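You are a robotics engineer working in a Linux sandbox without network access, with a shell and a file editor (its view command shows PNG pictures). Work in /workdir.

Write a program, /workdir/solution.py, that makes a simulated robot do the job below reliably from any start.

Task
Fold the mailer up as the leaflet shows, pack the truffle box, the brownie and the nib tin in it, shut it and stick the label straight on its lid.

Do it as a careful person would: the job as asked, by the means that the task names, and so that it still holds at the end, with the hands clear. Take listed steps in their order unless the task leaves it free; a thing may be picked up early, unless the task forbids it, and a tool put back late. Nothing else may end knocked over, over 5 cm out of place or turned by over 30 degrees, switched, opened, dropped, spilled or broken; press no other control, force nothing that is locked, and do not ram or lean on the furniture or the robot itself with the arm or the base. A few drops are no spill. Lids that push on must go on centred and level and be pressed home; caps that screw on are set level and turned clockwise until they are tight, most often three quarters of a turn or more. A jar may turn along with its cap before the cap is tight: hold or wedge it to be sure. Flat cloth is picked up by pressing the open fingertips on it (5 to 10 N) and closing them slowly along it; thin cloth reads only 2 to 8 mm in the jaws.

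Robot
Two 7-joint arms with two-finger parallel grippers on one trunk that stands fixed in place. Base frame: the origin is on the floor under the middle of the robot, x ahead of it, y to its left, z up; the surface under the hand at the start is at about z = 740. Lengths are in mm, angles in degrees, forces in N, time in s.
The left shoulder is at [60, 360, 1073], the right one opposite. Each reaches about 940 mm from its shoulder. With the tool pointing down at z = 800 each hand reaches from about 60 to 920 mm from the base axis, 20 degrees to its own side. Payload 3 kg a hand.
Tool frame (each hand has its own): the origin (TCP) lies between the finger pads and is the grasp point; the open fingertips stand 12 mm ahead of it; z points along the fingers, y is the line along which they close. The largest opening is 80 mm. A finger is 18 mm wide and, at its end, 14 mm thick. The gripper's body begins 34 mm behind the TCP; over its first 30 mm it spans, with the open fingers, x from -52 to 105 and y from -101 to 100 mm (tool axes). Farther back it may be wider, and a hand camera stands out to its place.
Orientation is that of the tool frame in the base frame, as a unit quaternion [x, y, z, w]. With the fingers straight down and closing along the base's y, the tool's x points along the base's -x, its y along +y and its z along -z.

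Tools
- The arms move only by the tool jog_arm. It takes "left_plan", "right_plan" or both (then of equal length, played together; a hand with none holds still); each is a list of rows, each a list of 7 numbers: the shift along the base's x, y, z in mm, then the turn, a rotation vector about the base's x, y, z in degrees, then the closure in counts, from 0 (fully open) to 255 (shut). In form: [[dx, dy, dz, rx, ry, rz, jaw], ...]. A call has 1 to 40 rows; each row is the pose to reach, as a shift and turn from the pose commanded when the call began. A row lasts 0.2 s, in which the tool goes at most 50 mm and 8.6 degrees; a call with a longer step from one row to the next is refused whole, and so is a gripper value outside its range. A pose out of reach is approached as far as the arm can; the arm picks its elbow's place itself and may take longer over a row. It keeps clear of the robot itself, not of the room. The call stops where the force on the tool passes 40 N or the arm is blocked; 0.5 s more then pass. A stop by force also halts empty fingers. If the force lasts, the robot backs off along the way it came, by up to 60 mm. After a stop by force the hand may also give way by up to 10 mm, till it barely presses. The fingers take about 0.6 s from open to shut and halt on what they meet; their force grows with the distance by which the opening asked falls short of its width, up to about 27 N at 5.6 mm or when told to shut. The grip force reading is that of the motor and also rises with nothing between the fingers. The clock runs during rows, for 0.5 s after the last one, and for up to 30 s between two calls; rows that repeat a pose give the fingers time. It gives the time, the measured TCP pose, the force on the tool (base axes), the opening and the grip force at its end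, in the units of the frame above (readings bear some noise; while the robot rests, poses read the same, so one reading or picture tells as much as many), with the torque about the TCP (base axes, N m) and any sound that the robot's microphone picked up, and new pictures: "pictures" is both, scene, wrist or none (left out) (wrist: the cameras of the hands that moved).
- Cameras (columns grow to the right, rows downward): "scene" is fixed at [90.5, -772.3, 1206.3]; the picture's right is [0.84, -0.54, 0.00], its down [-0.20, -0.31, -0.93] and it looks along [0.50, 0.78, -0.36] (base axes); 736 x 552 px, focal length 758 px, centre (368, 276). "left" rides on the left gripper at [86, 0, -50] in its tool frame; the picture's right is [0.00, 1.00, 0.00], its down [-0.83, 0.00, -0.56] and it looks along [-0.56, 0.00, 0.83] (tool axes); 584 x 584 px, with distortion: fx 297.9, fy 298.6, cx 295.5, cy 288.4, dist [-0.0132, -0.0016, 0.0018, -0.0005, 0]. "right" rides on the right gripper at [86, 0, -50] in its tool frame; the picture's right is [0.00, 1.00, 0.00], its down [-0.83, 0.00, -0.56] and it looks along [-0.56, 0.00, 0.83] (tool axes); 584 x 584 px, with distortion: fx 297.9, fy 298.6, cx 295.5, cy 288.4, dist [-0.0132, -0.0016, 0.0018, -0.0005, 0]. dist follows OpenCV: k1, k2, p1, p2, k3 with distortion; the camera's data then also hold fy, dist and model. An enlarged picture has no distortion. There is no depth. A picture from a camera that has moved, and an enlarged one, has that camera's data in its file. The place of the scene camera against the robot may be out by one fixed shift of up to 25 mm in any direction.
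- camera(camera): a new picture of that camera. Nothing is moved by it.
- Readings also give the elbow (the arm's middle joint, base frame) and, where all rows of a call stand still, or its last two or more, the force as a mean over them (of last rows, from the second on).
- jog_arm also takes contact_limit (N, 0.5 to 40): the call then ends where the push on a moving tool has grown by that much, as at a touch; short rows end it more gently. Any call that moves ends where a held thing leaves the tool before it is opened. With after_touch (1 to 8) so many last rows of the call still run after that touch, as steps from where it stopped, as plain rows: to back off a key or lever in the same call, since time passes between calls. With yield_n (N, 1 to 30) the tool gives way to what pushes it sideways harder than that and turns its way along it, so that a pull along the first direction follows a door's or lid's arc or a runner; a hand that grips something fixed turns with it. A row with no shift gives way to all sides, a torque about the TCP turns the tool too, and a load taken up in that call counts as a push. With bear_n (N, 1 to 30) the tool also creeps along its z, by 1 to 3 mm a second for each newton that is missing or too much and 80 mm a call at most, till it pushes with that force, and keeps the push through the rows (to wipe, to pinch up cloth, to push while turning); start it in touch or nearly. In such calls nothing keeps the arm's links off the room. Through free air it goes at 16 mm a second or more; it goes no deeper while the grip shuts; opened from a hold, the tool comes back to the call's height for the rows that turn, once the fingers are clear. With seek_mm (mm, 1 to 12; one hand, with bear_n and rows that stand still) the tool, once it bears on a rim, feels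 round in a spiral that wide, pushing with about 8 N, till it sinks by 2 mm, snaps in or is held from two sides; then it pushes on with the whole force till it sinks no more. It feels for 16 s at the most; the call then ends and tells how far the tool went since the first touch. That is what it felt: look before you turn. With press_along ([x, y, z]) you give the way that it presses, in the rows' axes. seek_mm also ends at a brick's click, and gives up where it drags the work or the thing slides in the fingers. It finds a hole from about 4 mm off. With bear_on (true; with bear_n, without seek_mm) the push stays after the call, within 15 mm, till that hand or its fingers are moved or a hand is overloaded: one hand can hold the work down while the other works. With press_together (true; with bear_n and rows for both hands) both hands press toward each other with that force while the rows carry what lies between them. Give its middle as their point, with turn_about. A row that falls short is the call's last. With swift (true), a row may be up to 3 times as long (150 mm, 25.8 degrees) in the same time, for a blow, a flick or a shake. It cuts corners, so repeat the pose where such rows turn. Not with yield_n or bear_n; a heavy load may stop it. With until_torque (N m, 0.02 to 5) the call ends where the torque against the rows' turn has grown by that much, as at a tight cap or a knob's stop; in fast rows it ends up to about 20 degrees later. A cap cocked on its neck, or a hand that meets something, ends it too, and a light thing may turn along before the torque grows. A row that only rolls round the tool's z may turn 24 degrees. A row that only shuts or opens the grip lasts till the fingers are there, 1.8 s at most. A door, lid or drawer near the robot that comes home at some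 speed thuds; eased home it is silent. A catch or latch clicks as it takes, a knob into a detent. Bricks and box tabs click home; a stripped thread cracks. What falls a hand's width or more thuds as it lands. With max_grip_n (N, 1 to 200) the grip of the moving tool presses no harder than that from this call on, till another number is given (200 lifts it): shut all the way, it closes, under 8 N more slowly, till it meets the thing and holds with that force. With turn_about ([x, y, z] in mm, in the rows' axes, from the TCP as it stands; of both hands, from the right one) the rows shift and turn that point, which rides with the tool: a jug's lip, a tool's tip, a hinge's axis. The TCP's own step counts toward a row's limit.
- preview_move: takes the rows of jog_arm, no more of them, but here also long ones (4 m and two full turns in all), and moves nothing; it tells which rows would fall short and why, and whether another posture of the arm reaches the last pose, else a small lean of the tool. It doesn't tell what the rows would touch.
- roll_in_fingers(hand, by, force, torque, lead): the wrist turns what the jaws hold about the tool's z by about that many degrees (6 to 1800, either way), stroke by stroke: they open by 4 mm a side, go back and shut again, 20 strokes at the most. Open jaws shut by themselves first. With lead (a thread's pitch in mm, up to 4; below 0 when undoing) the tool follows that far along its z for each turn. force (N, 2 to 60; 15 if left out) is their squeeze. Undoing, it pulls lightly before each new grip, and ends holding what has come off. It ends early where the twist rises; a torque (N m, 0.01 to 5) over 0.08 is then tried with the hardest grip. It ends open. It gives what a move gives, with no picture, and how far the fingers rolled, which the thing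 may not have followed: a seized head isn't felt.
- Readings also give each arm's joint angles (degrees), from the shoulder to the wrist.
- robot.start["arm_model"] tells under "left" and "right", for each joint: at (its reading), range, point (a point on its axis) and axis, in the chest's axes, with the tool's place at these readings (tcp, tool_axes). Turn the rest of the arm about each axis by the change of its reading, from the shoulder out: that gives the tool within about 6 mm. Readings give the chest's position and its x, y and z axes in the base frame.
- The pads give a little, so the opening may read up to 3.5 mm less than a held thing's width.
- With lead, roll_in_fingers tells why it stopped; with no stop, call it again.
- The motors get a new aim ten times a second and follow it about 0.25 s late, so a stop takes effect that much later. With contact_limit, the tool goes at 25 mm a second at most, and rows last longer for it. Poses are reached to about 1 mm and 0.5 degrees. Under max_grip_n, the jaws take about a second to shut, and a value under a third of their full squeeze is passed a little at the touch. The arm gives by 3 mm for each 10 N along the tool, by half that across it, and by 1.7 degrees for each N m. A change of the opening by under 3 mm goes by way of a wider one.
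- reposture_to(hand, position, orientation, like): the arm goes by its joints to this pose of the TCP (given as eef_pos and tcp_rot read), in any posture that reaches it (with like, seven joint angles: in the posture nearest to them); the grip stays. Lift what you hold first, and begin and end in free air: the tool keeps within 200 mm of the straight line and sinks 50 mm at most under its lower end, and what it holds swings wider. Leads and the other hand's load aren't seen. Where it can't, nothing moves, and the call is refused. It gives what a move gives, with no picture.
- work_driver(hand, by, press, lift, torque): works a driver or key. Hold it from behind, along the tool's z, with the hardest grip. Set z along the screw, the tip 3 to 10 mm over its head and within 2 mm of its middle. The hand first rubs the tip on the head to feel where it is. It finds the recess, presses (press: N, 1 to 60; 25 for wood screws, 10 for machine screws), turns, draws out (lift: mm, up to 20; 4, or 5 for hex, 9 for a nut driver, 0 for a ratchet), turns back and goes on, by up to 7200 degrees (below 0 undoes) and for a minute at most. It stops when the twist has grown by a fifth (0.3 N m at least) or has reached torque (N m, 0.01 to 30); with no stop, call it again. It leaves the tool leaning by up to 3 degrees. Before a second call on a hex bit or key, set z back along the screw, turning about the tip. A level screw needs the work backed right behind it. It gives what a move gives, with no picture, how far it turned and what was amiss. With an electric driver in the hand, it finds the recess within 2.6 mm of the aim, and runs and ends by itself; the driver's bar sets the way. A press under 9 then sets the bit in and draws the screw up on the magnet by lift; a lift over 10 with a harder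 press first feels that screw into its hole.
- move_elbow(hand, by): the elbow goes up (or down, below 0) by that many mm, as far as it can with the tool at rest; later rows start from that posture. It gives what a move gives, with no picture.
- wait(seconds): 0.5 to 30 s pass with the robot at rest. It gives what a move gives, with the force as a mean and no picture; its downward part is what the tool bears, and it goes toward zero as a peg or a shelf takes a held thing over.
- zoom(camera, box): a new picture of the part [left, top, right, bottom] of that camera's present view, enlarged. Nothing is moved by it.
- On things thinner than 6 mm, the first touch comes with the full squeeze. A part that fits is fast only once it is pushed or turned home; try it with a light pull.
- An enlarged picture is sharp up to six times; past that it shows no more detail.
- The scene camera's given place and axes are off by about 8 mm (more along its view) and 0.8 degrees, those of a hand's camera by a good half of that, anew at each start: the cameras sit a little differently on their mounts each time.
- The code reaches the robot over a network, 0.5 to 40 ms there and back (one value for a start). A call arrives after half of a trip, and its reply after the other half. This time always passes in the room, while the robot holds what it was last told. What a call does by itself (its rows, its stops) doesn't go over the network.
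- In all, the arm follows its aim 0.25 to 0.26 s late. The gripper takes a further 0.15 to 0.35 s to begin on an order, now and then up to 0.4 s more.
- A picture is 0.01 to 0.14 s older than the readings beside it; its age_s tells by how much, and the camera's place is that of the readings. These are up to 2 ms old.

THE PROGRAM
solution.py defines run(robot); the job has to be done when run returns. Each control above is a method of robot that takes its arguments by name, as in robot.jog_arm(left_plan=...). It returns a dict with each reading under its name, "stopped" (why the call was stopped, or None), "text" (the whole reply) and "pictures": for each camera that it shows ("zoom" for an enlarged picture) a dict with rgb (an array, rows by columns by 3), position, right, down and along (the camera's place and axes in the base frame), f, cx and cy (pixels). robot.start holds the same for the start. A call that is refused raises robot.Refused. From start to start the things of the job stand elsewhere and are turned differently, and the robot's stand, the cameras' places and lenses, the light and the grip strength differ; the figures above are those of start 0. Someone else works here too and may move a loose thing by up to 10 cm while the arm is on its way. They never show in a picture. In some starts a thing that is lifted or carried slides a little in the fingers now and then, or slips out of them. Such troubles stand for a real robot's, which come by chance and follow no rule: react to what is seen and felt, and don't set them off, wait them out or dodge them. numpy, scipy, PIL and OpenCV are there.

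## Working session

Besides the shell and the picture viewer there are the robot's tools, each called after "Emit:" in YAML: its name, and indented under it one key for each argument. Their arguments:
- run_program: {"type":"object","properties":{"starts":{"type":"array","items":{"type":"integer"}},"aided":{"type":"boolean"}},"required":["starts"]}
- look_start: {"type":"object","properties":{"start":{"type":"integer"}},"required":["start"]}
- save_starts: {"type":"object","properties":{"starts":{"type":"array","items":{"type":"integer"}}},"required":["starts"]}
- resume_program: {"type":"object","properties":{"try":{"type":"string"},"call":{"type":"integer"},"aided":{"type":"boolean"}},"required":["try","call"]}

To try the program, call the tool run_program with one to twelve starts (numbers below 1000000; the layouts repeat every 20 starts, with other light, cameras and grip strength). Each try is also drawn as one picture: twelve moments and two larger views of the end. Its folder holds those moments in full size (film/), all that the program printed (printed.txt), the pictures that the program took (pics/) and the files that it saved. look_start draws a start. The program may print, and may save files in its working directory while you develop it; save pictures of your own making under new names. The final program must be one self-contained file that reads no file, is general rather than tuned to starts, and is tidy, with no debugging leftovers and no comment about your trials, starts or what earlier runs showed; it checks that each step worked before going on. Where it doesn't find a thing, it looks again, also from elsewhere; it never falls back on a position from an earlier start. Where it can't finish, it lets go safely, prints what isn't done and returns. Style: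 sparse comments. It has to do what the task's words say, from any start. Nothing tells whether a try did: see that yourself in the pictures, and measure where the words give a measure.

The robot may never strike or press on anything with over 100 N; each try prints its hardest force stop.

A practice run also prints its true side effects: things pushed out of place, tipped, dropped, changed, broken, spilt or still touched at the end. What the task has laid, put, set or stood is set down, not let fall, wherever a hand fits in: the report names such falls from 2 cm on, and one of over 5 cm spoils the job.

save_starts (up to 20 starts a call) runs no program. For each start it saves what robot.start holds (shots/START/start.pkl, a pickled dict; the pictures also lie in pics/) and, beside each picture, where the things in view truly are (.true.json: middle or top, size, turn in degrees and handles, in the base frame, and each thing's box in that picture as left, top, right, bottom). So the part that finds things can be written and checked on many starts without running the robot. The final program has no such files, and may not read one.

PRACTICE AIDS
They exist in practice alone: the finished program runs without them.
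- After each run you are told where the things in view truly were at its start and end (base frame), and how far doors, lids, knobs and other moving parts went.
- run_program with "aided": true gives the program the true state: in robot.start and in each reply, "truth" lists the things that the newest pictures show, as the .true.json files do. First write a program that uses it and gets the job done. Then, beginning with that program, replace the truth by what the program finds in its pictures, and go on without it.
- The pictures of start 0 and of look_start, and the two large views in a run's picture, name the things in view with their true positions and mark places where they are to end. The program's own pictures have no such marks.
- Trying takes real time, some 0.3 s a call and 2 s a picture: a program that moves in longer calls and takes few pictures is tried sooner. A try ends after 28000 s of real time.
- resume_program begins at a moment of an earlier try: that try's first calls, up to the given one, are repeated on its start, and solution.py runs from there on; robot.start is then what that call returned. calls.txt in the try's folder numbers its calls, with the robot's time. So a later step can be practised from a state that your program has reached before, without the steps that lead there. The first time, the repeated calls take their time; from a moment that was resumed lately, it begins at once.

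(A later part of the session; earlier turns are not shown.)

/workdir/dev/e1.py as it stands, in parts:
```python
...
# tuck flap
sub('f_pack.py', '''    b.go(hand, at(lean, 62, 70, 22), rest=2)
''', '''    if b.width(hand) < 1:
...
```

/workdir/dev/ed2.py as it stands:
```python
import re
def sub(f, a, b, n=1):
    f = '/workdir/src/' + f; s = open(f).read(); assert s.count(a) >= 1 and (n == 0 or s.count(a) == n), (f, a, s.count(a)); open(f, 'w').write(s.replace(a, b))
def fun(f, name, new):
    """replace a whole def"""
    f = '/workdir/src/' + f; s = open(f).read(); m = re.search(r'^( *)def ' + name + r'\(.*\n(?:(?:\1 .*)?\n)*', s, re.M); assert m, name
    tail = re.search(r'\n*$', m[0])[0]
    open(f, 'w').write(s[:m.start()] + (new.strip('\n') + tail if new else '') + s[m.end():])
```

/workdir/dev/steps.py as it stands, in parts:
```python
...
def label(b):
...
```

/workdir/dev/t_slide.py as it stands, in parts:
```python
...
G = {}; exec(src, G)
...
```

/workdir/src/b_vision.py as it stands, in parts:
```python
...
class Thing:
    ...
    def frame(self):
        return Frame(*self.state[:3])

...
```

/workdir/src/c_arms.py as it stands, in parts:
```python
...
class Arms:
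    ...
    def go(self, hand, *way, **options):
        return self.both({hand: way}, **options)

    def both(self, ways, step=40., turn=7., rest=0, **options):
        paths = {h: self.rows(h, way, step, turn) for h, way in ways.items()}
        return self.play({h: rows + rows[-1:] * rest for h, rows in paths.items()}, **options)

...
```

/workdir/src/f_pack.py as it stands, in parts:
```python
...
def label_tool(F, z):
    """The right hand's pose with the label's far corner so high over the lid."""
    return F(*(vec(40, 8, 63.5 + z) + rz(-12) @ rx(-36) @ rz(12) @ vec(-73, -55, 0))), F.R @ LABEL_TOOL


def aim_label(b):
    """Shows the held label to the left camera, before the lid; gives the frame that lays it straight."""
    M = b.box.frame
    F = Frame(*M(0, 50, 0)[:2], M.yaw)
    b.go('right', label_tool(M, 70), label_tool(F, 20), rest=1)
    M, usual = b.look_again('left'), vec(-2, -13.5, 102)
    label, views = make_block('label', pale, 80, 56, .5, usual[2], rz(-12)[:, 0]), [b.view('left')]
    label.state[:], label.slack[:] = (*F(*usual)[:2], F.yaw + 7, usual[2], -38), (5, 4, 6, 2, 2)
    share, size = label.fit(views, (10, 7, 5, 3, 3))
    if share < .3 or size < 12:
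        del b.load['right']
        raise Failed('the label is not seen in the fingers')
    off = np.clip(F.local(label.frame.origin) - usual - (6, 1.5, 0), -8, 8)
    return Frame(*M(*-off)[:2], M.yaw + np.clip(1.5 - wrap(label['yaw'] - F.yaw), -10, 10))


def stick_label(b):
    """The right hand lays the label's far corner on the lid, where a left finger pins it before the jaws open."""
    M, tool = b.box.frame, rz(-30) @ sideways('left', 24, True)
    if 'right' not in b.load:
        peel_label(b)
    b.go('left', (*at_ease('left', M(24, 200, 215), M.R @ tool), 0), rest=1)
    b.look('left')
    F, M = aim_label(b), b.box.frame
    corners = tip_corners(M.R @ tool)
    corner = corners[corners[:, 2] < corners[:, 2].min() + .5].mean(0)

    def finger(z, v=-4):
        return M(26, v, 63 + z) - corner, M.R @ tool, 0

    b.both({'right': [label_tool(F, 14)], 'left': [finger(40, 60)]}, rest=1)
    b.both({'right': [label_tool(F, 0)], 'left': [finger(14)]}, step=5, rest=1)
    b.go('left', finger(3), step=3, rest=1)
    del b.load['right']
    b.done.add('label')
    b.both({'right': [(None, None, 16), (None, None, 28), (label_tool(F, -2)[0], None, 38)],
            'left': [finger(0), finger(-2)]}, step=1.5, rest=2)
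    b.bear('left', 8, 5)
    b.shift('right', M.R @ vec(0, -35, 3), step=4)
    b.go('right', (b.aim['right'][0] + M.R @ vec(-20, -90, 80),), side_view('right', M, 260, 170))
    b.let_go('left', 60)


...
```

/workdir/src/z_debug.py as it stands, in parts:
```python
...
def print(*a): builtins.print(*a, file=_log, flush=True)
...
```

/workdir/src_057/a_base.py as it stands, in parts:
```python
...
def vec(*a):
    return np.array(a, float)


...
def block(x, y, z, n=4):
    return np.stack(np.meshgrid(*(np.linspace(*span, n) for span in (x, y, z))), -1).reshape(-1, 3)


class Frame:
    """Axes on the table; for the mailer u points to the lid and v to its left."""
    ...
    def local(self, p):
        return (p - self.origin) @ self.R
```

View /tmp/m.jpg

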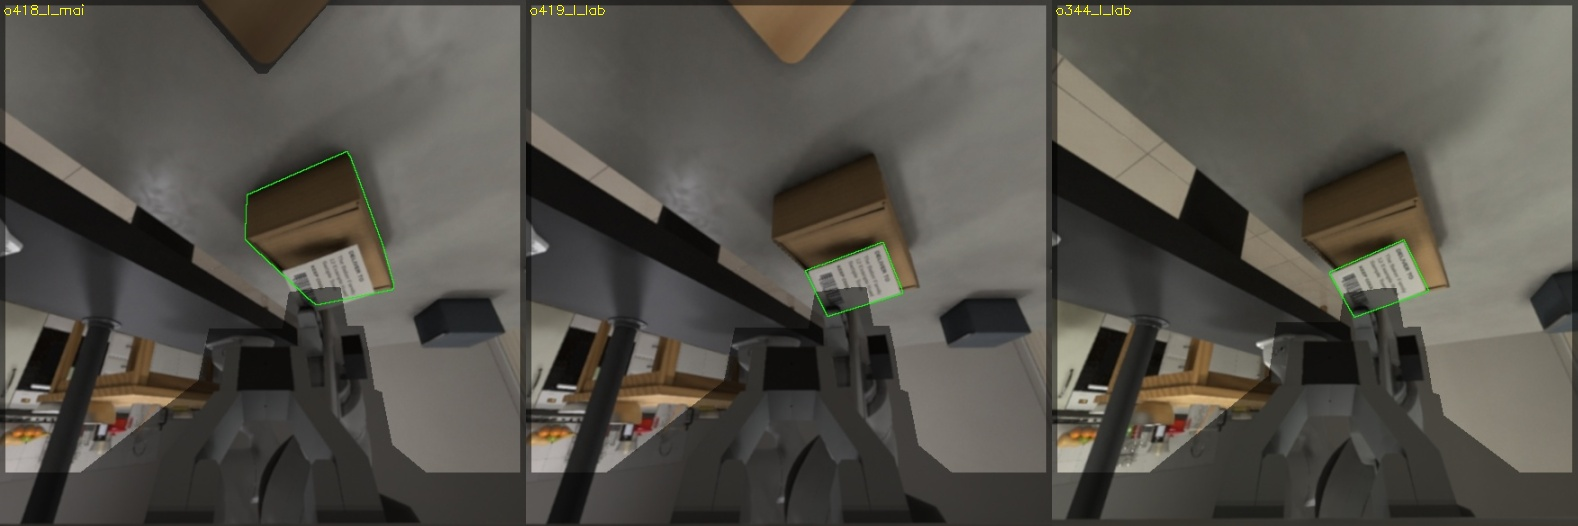

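```bash
cd /workdir/dev; cat > t_lab.py <<'E'
from t_slide import *
globals().update({k:v for k,v in G.items() if not k.startswith('__')})
pts=np.vstack([block((-20,20),(-100,100),(-62,-34),21),block((-31,31),(-100,100),(-100,-64),21)])
for dv,z in ((50,20),(40,19),(30,17.6),(22,16.6),(10,15),(0,14),(0,0),(0,-2),(8,0),(50,28),(25,28),(0,28)):
    p,R=label_tool(Frame(0,dv,0),z); q=pts@R.T+p-(0,0,740)
    d=np.abs(q-(0,0,32))-(59,99.5,32); sd=np.linalg.norm(np.maximum(d,0),axis=1)+np.minimum(d.max(1),0); i=sd.argmin()
    print(dv,z,'tcp',p-(0,0,740),'gap %.1f'%sd[i],q[i],pts[i])
E
python3 t_lab.py; grep -h -E 'fit label aim_label|aim_label\+4 .*label|stick_label\+1[45] .*F=' ../runs/05[7-9]*/log.txt ../runs/060*/log.txt | cut -c1-120
```

```text
50 20 tcp [-30.  16. 124.] gap -0.9 [-29. -73.  63.] [ -20. -100.  -34.]
40 19 tcp [-30.   6. 123.] gap -1.9 [-29. -83.  62.] [ -20. -100.  -34.]
30 17.6 tcp [-30.  -4. 122.] gap -3.3 [-29. -93.  61.] [ -20. -100.  -34.]
22 16.6 tcp [-30. -12. 121.] gap -4.2 [-54. -95.  60.] [   6. -100.  -34.]
10 15 tcp [-30. -24. 119.] gap 2.3 [ -59. -100.   66.] [ 12. -90. -34.]
0 14 tcp [-30. -34. 118.] gap 10.4 [ -59. -104.   73.] [ 14. -80. -34.]
0 0 tcp [-30. -34. 104.] gap 3.4 [-54. -99.  67.] [ 10. -70. -34.]
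0 -2 tcp [-30. -34. 102.] gap 1.4 [-54. -99.  65.] [ 10. -70. -34.]
8 0 tcp [-30. -26. 104.] gap -2.6 [-56. -97.  59.] [ 10. -80. -34.]
50 28 tcp [-30.  16. 132.] gap 7.1 [-29. -73.  71.] [ -20. -100.  -34.]
25 28 tcp [-30.  -9. 132.] gap 7.1 [-29. -98.  71.] [ -20. -100.  -34.]
0 28 tcp [-30. -34. 132.] gap 17.8 [ -62. -116.   71.] [  14. -100.  -34.]
[490] aim_label+4 r label[478 47 841 4 41]
 fit label aim_label+8 0.71/38 [477. 48. 2.] err[-0.7 0.6 -1.4] z25.3 tilt-38/41
[472] aim_label+4 r label[449 202 843 0 41]
 fit label aim_label+8 0.65/37 [448. 203. -2.] err[-0.8 0.6 -1.9] z24.9 tilt-38/41
[381] aim_label+4 r label[464 92 841 -2 41]
 fit label aim_label+8 0.68/38 [462. 93. -3.] err[-1.9 0.6 -1.4] z26.1 tilt-38/41
[367] aim_label+4 r label[471 117 841 5 40]
 fit label aim_label+8 0.66/38 [470. 118. 3.] err[-1.3 0.7 -1.7] z25.4 tilt-38/40
[344] aim_label+4 r label[466 108 837 5 41]
 fit label aim_label+8 0.74/38 [466. 112. 3.] err[-0.1 3.6 -1.7] !!ERR z26.9 tilt-38/41
[345] aim_label+4 r label[545 33 840 4 40]
 fit label aim_label+8 0.66/38 [543. 35. 3.] err[-1.5 2.4 -1.5] z25.7 tilt-38/41
[343] aim_label+4 r label[449 157 841 5 41]
 fit label aim_label+8 0.68/37 [449. 156. 3.] err[0.1 -0.1 -1.9] z25.4 tilt-38/41
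[417] aim_label+4 r label[464 119 838 1 41]
 fit label aim_label+8 0.69/39 [466. 122. -1.] err[1.9 2.9 -1.8] z26.7 tilt-38/41
[420] stick_label+14 l rF=[-1 1 6] maile[455 63 741 5 0] brown[458 70 752 4 0] box[453 116 761 5 0] tin[460 20 754 9 0] 
[421] stick_label+15 l rF=[-2 2 28] maile[455 63 744 5 2] brown[458 70 755 4 2] box[453 115 765 5 2] label[463 65 830 2 
[342] aim_label+4 r label[457 99 840 6 41]
 fit label aim_label+8 0.71/38 [457. 101. 4.] err[-0.8 1.5 -2. ] z26.3 tilt-38/41
```

```bash
cd /workdir/dev; cat > e3.py <<'E'
from ed2 import *
sub('f_pack.py', "F = Frame(*M(0, 50, 0)[:2], M.yaw)\n    b.go('right', label_tool(M, 70), label_tool(F, 20), rest=1)", "F = Frame(*M(0, 58, 0)[:2], M.yaw)\n    b.go('right', label_tool(M, 70), label_tool(F, 32), rest=1)")
sub('f_pack.py', "vec(-2, -13.5, 102)", "vec(-2, -13.5, 114)")
sub('f_pack.py', "off = np.clip(F.local(label.frame.origin) - usual - (6, 1.5, 0), -8, 8)", "off = np.clip(F.local(label.frame.origin) - usual - (6, 0, 0), (-8, -2, 0), 8)")
sub('f_pack.py', "b.both({'right': [label_tool(F, 14)], 'left': [finger(40, 60)]}, rest=1)", "b.both({'right': [label_tool(F, 32)] * 2 + [label_tool(F, 14)], 'left': [finger(40, 60)]}, rest=1)")
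E
python3 e3.py; cd ..; ./mk
```

```text
(no output)
```

Emit:
run_program:
  starts: [245,252,241,254]
  aided: true

```text
start 245: the program ran to its end; ended at 704 s after 422 calls; force stops 2, the hardest at 40 N; side effects: none; picture: runs/061_start245/film.png
truly, at the start (base frame, mm): mailer middle [419.0, -48.0, 741.0], turned -77.0 degrees; truffle box middle [597.0, 241.0, 770.0], turned 164.0 degrees; mailer inside top [422.0, -47.0, 743.0], turned -77.0 degrees; brownie middle [515.0, 264.0, 761.0], turned 167.0 degrees; nib tin middle [436.0, 287.0, 763.0], turned -106.0 degrees; label middle [540.0, -391.0, 815.0], turned -95.0 degrees; small beech board middle [515.0, 264.0, 746.0], turned -106.0 degrees; mailer left lid wing middle [562.0, 98.0, 741.0], turned to 0.0 degrees (shut 90.0, open 0.0); label feeder middle [583.0, -395.0, 777.0], turned -95.0 degrees; mailer left back ear middle [475.0, 88.0, 741.0], turned to 0.0 degrees (shut 90.0, open 0.0); mailer left inner wall middle [374.0, 143.0, 741.0], turned to 0.0 degrees (shut 90.0, open 0.0); mailer right back ear middle [529.0, -145.0, 741.0], turned to 0.0 degrees (shut 90.0, open 0.0); mailer left wall top middle [381.0, 111.0, 741.0], turned to 0.0 degrees (shut 90.0, open 0.0); mailer right inner wall middle [463.0, -239.0, 741.0], turned to 0.0 degrees (shut 90.0, open 0.0); mailer right lid wing middle [612.0, -115.0, 741.0], turned to 0.0 degrees (shut 90.0, open 0.0); mailer right wall top middle [456.0, -207.0, 741.0], turned to 0.0 degrees (shut 90.0, open 0.0)
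truly, at the end (base frame, mm): mailer middle [458.0, 39.0, 741.0], turned -91.0 degrees; label middle [456.0, 18.0, 802.0], turned -91.0 degrees; mailer left wall top middle [460.0, 134.0, 803.0], turned to 90.3 degrees (shut 90.0, open 0.0); mailer right wall top middle [456.0, -56.0, 803.0], turned to 88.5 degrees (shut 90.0, open 0.0); small beech board middle [515.0, 264.0, 746.0], turned -106.0 degrees; mailer right outer wall middle [456.0, -60.0, 772.0], turned to 89.5 degrees (shut 90.0, open 0.0); mailer left outer wall middle [460.0, 137.0, 772.0], turned to 89.5 degrees (shut 90.0, open 0.0); mailer right front ear middle [424.0, -56.0, 772.0], turned to 89.5 degrees (shut 90.0, open 0.0); mailer right inner wall middle [456.0, -53.0, 773.0], turned to 90.8 degrees (shut 90.0, open 0.0); mailer left front ear middle [428.0, 135.0, 772.0], turned to 89.5 degrees (shut 90.0, open 0.0); mailer right lid wing middle [457.0, -47.0, 778.0], turned to 93.0 degrees (shut 90.0, open 0.0); mailer left lid wing middle [461.0, 125.0, 778.0], turned to 92.6 degrees (shut 90.0, open 0.0); mailer left inner wall middle [460.0, 130.0, 772.0], turned to 89.1 degrees (shut 90.0, open 0.0); label feeder middle [583.0, -395.0, 777.0], turned -95.0 degrees; mailer lid middle [459.0, 39.0, 800.0], turned to 91.3 degrees (shut 90.0, open 0.0); mailer front wall middle [401.0, 40.0, 772.0], turned to 87.9 degrees (shut 90.0, open 0.0)
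truly, parts that move: mailer left lid wing turns from 90 (shut) to 0 (open) degrees: 0 at the start, 0 to 172 on the way, 92.6 at the end; mailer left back ear turns from 90 (shut) to 0 (open) degrees: 0 at the start, -35.5 to 172 on the way, 89.5 at the end; mailer left inner wall turns from 90 (shut) to 0 (open) degrees: 0 at the start, 0 to 111 on the way, 89.1 at the end; mailer right back ear turns from 90 (shut) to 0 (open) degrees: 0 at the start, -35.5 to 172 on the way, 89.5 at the end; mailer left wall top turns from 90 (shut) to 0 (open) degrees: 0 at the start, -0.3 to 93.2 on the way, 90.3 at the end; mailer right inner wall turns from 90 (shut) to 0 (open) degrees: 0 at the start, 0 to 110.6 on the way, 90.8 at the end; mailer right lid wing turns from 90 (shut) to 0 (open) degrees: 0 at the start, -3 to 172 on the way, 93 at the end; mailer right wall top turns from 90 (shut) to 0 (open) degrees: 0 at the start, 0 to 98.6 on the way, 88.5 at the end

start 252: the program ran to its end; ended at 630 s after 376 calls; force stops 0; side effects: none; picture: runs/061_start252/film.png
truly, at the start (base frame, mm): mailer middle [420.0, -2.0, 741.0], turned -55.0 degrees; truffle box middle [536.0, 454.0, 770.0], turned -101.0 degrees; mailer inside top [423.0, 0.0, 743.0], turned -55.0 degrees; brownie middle [520.0, 371.0, 761.0], turned -98.0 degrees; nib tin middle [505.0, 290.0, 763.0], turned -11.0 degrees; label middle [553.0, -292.0, 815.0], turned -118.0 degrees; small beech board middle [520.0, 371.0, 746.0], turned -11.0 degrees; mailer front wall middle [349.0, -52.0, 741.0], turned to 0.0 degrees (shut 90.0, open 0.0); mailer right front ear middle [419.0, -149.0, 741.0], turned to -0.0 degrees (shut 90.0, open 0.0); mailer right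 outer wall middle [494.0, -107.0, 741.0], turned to -0.0 degrees (shut 90.0, open 0.0); mailer back wall middle [491.0, 48.0, 741.0], turned to -0.0 degrees (shut 90.0, open 0.0); mailer right wall top middle [514.0, -135.0, 741.0], turned to 0.0 degrees (shut 90.0, open 0.0); mailer right back ear middle [559.0, -50.0, 741.0], turned to 0.0 degrees (shut 90.0, open 0.0); mailer left front ear middle [281.0, 46.0, 741.0], turned to -0.0 degrees (shut 90.0, open 0.0); mailer left outer wall middle [345.0, 103.0, 741.0], turned to -0.0 degrees (shut 90.0, open 0.0); mailer right inner wall middle [533.0, -162.0, 741.0], turned to 0.0 degrees (shut 90.0, open 0.0)
truly, at the end (base frame, mm): mailer middle [458.0, 119.0, 741.0], turned -91.0 degrees; label middle [456.0, 94.0, 802.0], turned -91.0 degrees; mailer left wall top middle [460.0, 214.0, 803.0], turned to 87.8 degrees (shut 90.0, open 0.0); mailer right wall top middle [456.0, 24.0, 803.0], turned to 89.6 degrees (shut 90.0, open 0.0); mailer right outer wall middle [456.0, 21.0, 772.0], turned to 89.5 degrees (shut 90.0, open 0.0); small beech board middle [520.0, 371.0, 746.0], turned -11.0 degrees; mailer right front ear middle [423.0, 25.0, 771.0], turned to 89.5 degrees (shut 90.0, open 0.0); mailer right inner wall middle [456.0, 28.0, 773.0], turned to 89.7 degrees (shut 90.0, open 0.0); mailer left outer wall middle [460.0, 218.0, 772.0], turned to 89.5 degrees (shut 90.0, open 0.0); mailer right lid wing middle [456.0, 34.0, 778.0], turned to 94.0 degrees (shut 90.0, open 0.0); mailer left front ear middle [427.0, 215.0, 771.0], turned to 89.5 degrees (shut 90.0, open 0.0); mailer left lid wing middle [460.0, 205.0, 778.0], turned to 92.7 degrees (shut 90.0, open 0.0); mailer left inner wall middle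 [460.0, 210.0, 773.0], turned to 91.5 degrees (shut 90.0, open 0.0); label feeder middle [591.0, -312.0, 777.0], turned -118.0 degrees; mailer lid middle [458.0, 119.0, 800.0], turned to 91.3 degrees (shut 90.0, open 0.0); mailer front wall middle [400.0, 120.0, 772.0], turned to 88.4 degrees (shut 90.0, open 0.0)
truly, parts that move: mailer front wall turns from 90 (shut) to 0 (open) degrees: 0 at the start, 0 to 136.9 on the way, 88.4 at the end; mailer right front ear turns from 90 (shut) to 0 (open) degrees: -0 at the start, -4.4 to 172 on the way, 89.5 at the end; mailer right outer wall turns from 90 (shut) to 0 (open) degrees: -0 at the start, -0 to 90.5 on the way, 89.5 at the end; mailer back wall turns from 90 (shut) to 0 (open) degrees: -0 at the start, -0 to 148.5 on the way, 91.2 at the end; mailer right wall top turns from 90 (shut) to 0 (open) degrees: 0 at the start, 0 to 97.9 on the way, 89.6 at the end; mailer right back ear turns from 90 (shut) to 0 (open) degrees: 0 at the start, -28.7 to 172 on the way, 89.5 at the end; mailer left front ear turns from 90 (shut) to 0 (open) degrees: -0 at the start, -4.4 to 172 on the way, 89.5 at the end; mailer left outer wall turns from 90 (shut) to 0 (open) degrees: -0 at the start, -0 to 90.5 on the way, 89.5 at the end

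start 241: the program ran to its end; ended at 669 s after 409 calls; force stops 0; side effects: none; picture: runs/061_start241/film.png
truly, at the start (base frame, mm): mailer middle [353.0, 95.0, 741.0], turned -98.0 degrees; truffle box middle [573.0, 490.0, 770.0], turned -54.0 degrees; mailer inside top [357.0, 95.0, 743.0], turned -98.0 degrees; brownie middle [623.0, 421.0, 761.0], turned -51.0 degrees; nib tin middle [672.0, 355.0, 763.0], turned 36.0 degrees; label middle [501.0, -352.0, 815.0], turned -70.0 degrees; mailer right lid wing middle [510.0, -36.0, 741.0], turned to 0.0 degrees (shut 90.0, open 0.0); mailer right back ear middle [422.0, -35.0, 741.0], turned to 0.0 degrees (shut 90.0, open 0.0); mailer right wall top middle [332.0, -66.0, 741.0], turned to 0.0 degrees (shut 90.0, open 0.0); mailer right outer wall middle [336.0, -33.0, 741.0], turned to -0.0 degrees (shut 90.0, open 0.0); mailer lid middle [524.0, 72.0, 741.0], turned to -0.0 degrees (shut 90.0, open 0.0); mailer right inner wall middle [327.0, -99.0, 741.0], turned to 0.0 degrees (shut 90.0, open 0.0); mailer back wall middle [440.0, 84.0, 741.0], turned to -0.0 degrees (shut 90.0, open 0.0); mailer tuck flap middle [605.0, 61.0, 741.0], turned to -0.0 degrees (shut 90.0, open 0.0); small beech board middle [623.0, 421.0, 746.0], turned 36.0 degrees; mailer left inner wall middle [380.0, 290.0, 741.0], turned to 0.0 degrees (shut 90.0, open 0.0)
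truly, at the end (base frame, mm): label middle [434.0, 88.0, 802.0], turned -95.0 degrees; mailer left wall top middle [445.0, 205.0, 803.0], turned to 89.3 degrees (shut 90.0, open 0.0); mailer right wall top middle [427.0, 15.0, 803.0], turned to 89.5 degrees (shut 90.0, open 0.0); mailer right outer wall middle [427.0, 12.0, 772.0], turned to 89.5 degrees (shut 90.0, open 0.0); mailer right inner wall middle [428.0, 19.0, 773.0], turned to 89.9 degrees (shut 90.0, open 0.0); mailer left outer wall middle [446.0, 208.0, 772.0], turned to 89.5 degrees (shut 90.0, open 0.0); mailer right lid wing middle [429.0, 24.0, 778.0], turned to 93.7 degrees (shut 90.0, open 0.0); mailer right front ear middle [395.0, 18.0, 771.0], turned to 89.5 degrees (shut 90.0, open 0.0); mailer left front ear middle [414.0, 207.0, 771.0], turned to 89.5 degrees (shut 90.0, open 0.0); mailer left lid wing middle [445.0, 195.0, 778.0], turned to 93.2 degrees (shut 90.0, open 0.0); mailer left inner wall middle [445.0, 201.0, 773.0], turned to 90.1 degrees (shut 90.0, open 0.0); label feeder middle [542.0, -337.0, 777.0], turned -70.0 degrees; mailer lid middle [437.0, 110.0, 800.0], turned to 91.3 degrees (shut 90.0, open 0.0); small beech board middle [623.0, 421.0, 746.0], turned 36.0 degrees; mailer front wall middle [380.0, 115.0, 772.0], turned to 89.0 degrees (shut 90.0, open 0.0); mailer tuck flap middle [383.0, 115.0, 771.0], turned to 88.3 degrees (shut 90.0, open 0.0)
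truly, parts that move: mailer right lid wing turns from 90 (shut) to 0 (open) degrees: 0 at the start, -5.7 to 172 on the way, 93.7 at the end; mailer right back ear turns from 90 (shut) to 0 (open) degrees: 0 at the start, -31.3 to 172 on the way, 89.5 at the end; mailer right wall top turns from 90 (shut) to 0 (open) degrees: 0 at the start, 0 to 97.9 on the way, 89.5 at the end; mailer right outer wall turns from 90 (shut) to 0 (open) degrees: -0 at the start, -0 to 90.5 on the way, 89.5 at the end; mailer lid turns from 90 (shut) to 0 (open) degrees: -0 at the start, -3 to 91.3 on the way, 91.3 at the end; mailer right inner wall turns from 90 (shut) to 0 (open) degrees: 0 at the start, 0 to 110.4 on the way, 89.9 at the end; mailer back wall turns from 90 (shut) to 0 (open) degrees: -0 at the start, -0 to 149.2 on the way, 91.1 at the end; mailer tuck flap turns from 90 (shut) to 0 (open) degrees: -0 at the start, -0.3 to 114.3 on the way, 88.3 at the end

start 254: the program ran to its end; ended at 560 s after 337 calls; force stops 0; side effects: none; picture: runs/061_start254/film.png
truly, at the start (base frame, mm): mailer middle [408.0, 3.0, 741.0], turned -82.0 degrees; truffle box middle [521.0, 346.0, 770.0], turned 168.0 degrees; mailer inside top [412.0, 4.0, 743.0], turned -82.0 degrees; brownie middle [437.0, 363.0, 761.0], turned 171.0 degrees; nib tin middle [357.0, 381.0, 763.0], turned -102.0 degrees; label middle [514.0, -374.0, 815.0], turned -67.0 degrees; mailer back wall middle [494.0, 16.0, 741.0], turned to -0.0 degrees (shut 90.0, open 0.0); mailer right back ear middle [510.0, -103.0, 741.0], turned to 0.0 degrees (shut 90.0, open 0.0); mailer right outer wall middle [426.0, -125.0, 741.0], turned to -0.0 degrees (shut 90.0, open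 0.0); mailer lid middle [578.0, 28.0, 741.0], turned to -0.0 degrees (shut 90.0, open 0.0); mailer right lid wing middle [595.0, -80.0, 741.0], turned to 0.0 degrees (shut 90.0, open 0.0); mailer right wall top middle [431.0, -158.0, 741.0], turned to 0.0 degrees (shut 90.0, open 0.0); mailer right inner wall middle [436.0, -191.0, 741.0], turned to 0.0 degrees (shut 90.0, open 0.0); mailer front wall middle [322.0, -9.0, 741.0], turned to 0.0 degrees (shut 90.0, open 0.0); mailer right front ear middle [340.0, -128.0, 741.0], turned to -0.0 degrees (shut 90.0, open 0.0); mailer left back ear middle [475.0, 134.0, 741.0], turned to 0.0 degrees (shut 90.0, open 0.0)
truly, at the end (base frame, mm): mailer middle [470.0, 5.0, 741.0], turned -95.0 degrees; truffle box middle [522.0, 345.0, 770.0], turned 168.0 degrees; mailer inside top [474.0, 5.0, 743.0], turned -95.0 degrees; brownie middle [466.0, 353.0, 761.0], turned 171.0 degrees; nib tin middle [357.0, 381.0, 763.0], turned -102.0 degrees; label middle [514.0, -374.0, 815.0], turned -67.0 degrees; mailer right lid wing middle [525.0, -110.0, 858.0], turned to 1.2 degrees (shut 90.0, open 0.0); mailer left lid wing middle [545.0, 108.0, 858.0], turned to 1.3 degrees (shut 90.0, open 0.0); mailer tuck flap middle [541.0, -2.0, 939.0], turned to -0.1 degrees (shut 90.0, open 0.0); mailer right wall top middle [462.0, -90.0, 803.0], turned to 89.2 degrees (shut 90.0, open 0.0); mailer left wall top middle [479.0, 100.0, 803.0], turned to 89.2 degrees (shut 90.0, open 0.0); mailer lid middle [535.0, -1.0, 857.0], turned to 0.7 degrees (shut 90.0, open 0.0); mailer right back ear middle [496.0, -93.0, 773.0], turned to 89.5 degrees (shut 90.0, open 0.0); mailer left back ear middle [513.0, 97.0, 773.0], turned to 89.5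 degrees (shut 90.0, open 0.0); mailer right outer wall middle [461.0, -93.0, 772.0], turned to 89.5 degrees (shut 90.0, open 0.0); mailer left outer wall middle [479.0, 103.0, 772.0], turned to 89.5 degrees (shut 90.0, open 0.0)
truly, parts that move: mailer back wall turns from 90 (shut) to 0 (open) degrees: -0 at the start, -0 to 149 on the way, 85.3 at the end; mailer right back ear turns from 90 (shut) to 0 (open) degrees: 0 at the start, -30.7 to 172 on the way, 89.5 at the end; mailer right outer wall turns from 90 (shut) to 0 (open) degrees: -0 at the start, -0 to 90.5 on the way, 89.5 at the end; mailer lid turns from 90 (shut) to 0 (open) degrees: -0 at the start, -1.1 to 14.3 on the way, 0.7 at the end; mailer right lid wing turns from 90 (shut) to 0 (open) degrees: 0 at the start, -1.6 to 10.5 on the way, 1.2 at the end; mailer right wall top turns from 90 (shut) to 0 (open) degrees: 0 at the start, 0 to 94.9 on the way, 89.2 at the end; mailer right inner wall turns from 90 (shut) to 0 (open) degrees: 0 at the start, -0.1 to 110.8 on the way, 90.1 at the end; mailer front wall turns from 90 (shut) to 0 (open) degrees: 0 at the start, 0 to 137.6 on the way, 89.6 at the end
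```

```bash
cd /workdir; ./S 061 170 12; grep -h -E 'fit label aim_label|stick_label\+1[45] .*F=' runs/061*/log.txt | cut -c1-120
```

```text
## runs/061_start241
END t=669 bro[ 2 7 12]-1 tru[ 2 55 21]0 nib[ 0 -44 14]-55 lab[ 0 -22 62]0 Lid=91 Tuc=88 lInn=90 rInn=90
## runs/061_start245
37] lift_front+21 (l[-1 -1 0]) r Fro=-0 !!STOP row 3 (left hand): F40
55] lift_front+21 (l[-1 -1 1]) r Fro=0 !!STOP row 2 (left hand): F40
END t=704 bro[ 1 5 12]0 tru[ 2 53 21]0 nib[ 1 -44 14]-16 lab[ -2 -21 62]0 Lid=91 Tuc=88 lInn=89 rInn=91
## runs/061_start252
END t=630 bro[ 2 6 12]0 tru[ 3 53 21]-1 nib[ 0 -43 14]79 lab[ -2 -25 62]0 Lid=91 Tuc=88 lInn=92 rInn=90
## runs/061_start254
TROUBLE pack the brownie: the brownie is not where it was
263] pick_up+12 l !!STOP row 4 (left hand): the force on the tool changed by as much as was asked
TROUBLE pack the brownie: the fingers do not get round the brownie
280] pick_up+12 l !!STOP row 4 (left hand): the force on the tool changed by as much as was asked
TROUBLE pack the brownie: the fingers do not get round the brownie
296] pick_up+12 l !!STOP row 4 (left hand): the force on the tool changed by as much as was asked
TROUBLE pack the brownie: the fingers do not get round the brownie
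312] pick_up+12 l !!STOP row 4 (left hand): the force on the tool changed by as much as was asked
TROUBLE pack the brownie: the fingers do not get round the brownie
328] pick_up+12 l !!STOP row 4 (left hand): the force on the tool changed by as much as was asked
TROUBLE pack the brownie: the fingers do not get round the brownie
END t=560 bro[-34 346 21]86 tru[ 22 343 30]83 nib[-145 365 23]-7 lab[ 77 -374 75]28 Lid=1 Tuc=-0 lInn=90 rInn=90
 fit label aim_label+8 0.57/37 [440. 152. -2.] err[0.7 0.6 -1.1] z25.2 tilt-38/40
 fit label aim_label+8 0.57/37 [455. 82. 3.] err[-1.2 -1. -1.2] z24.7 tilt-38/41
 fit label aim_label+8 0.59/37 [457. 165. 3.] err[-0.4 2.7 -2.1] z26.3 tilt-38/41
```

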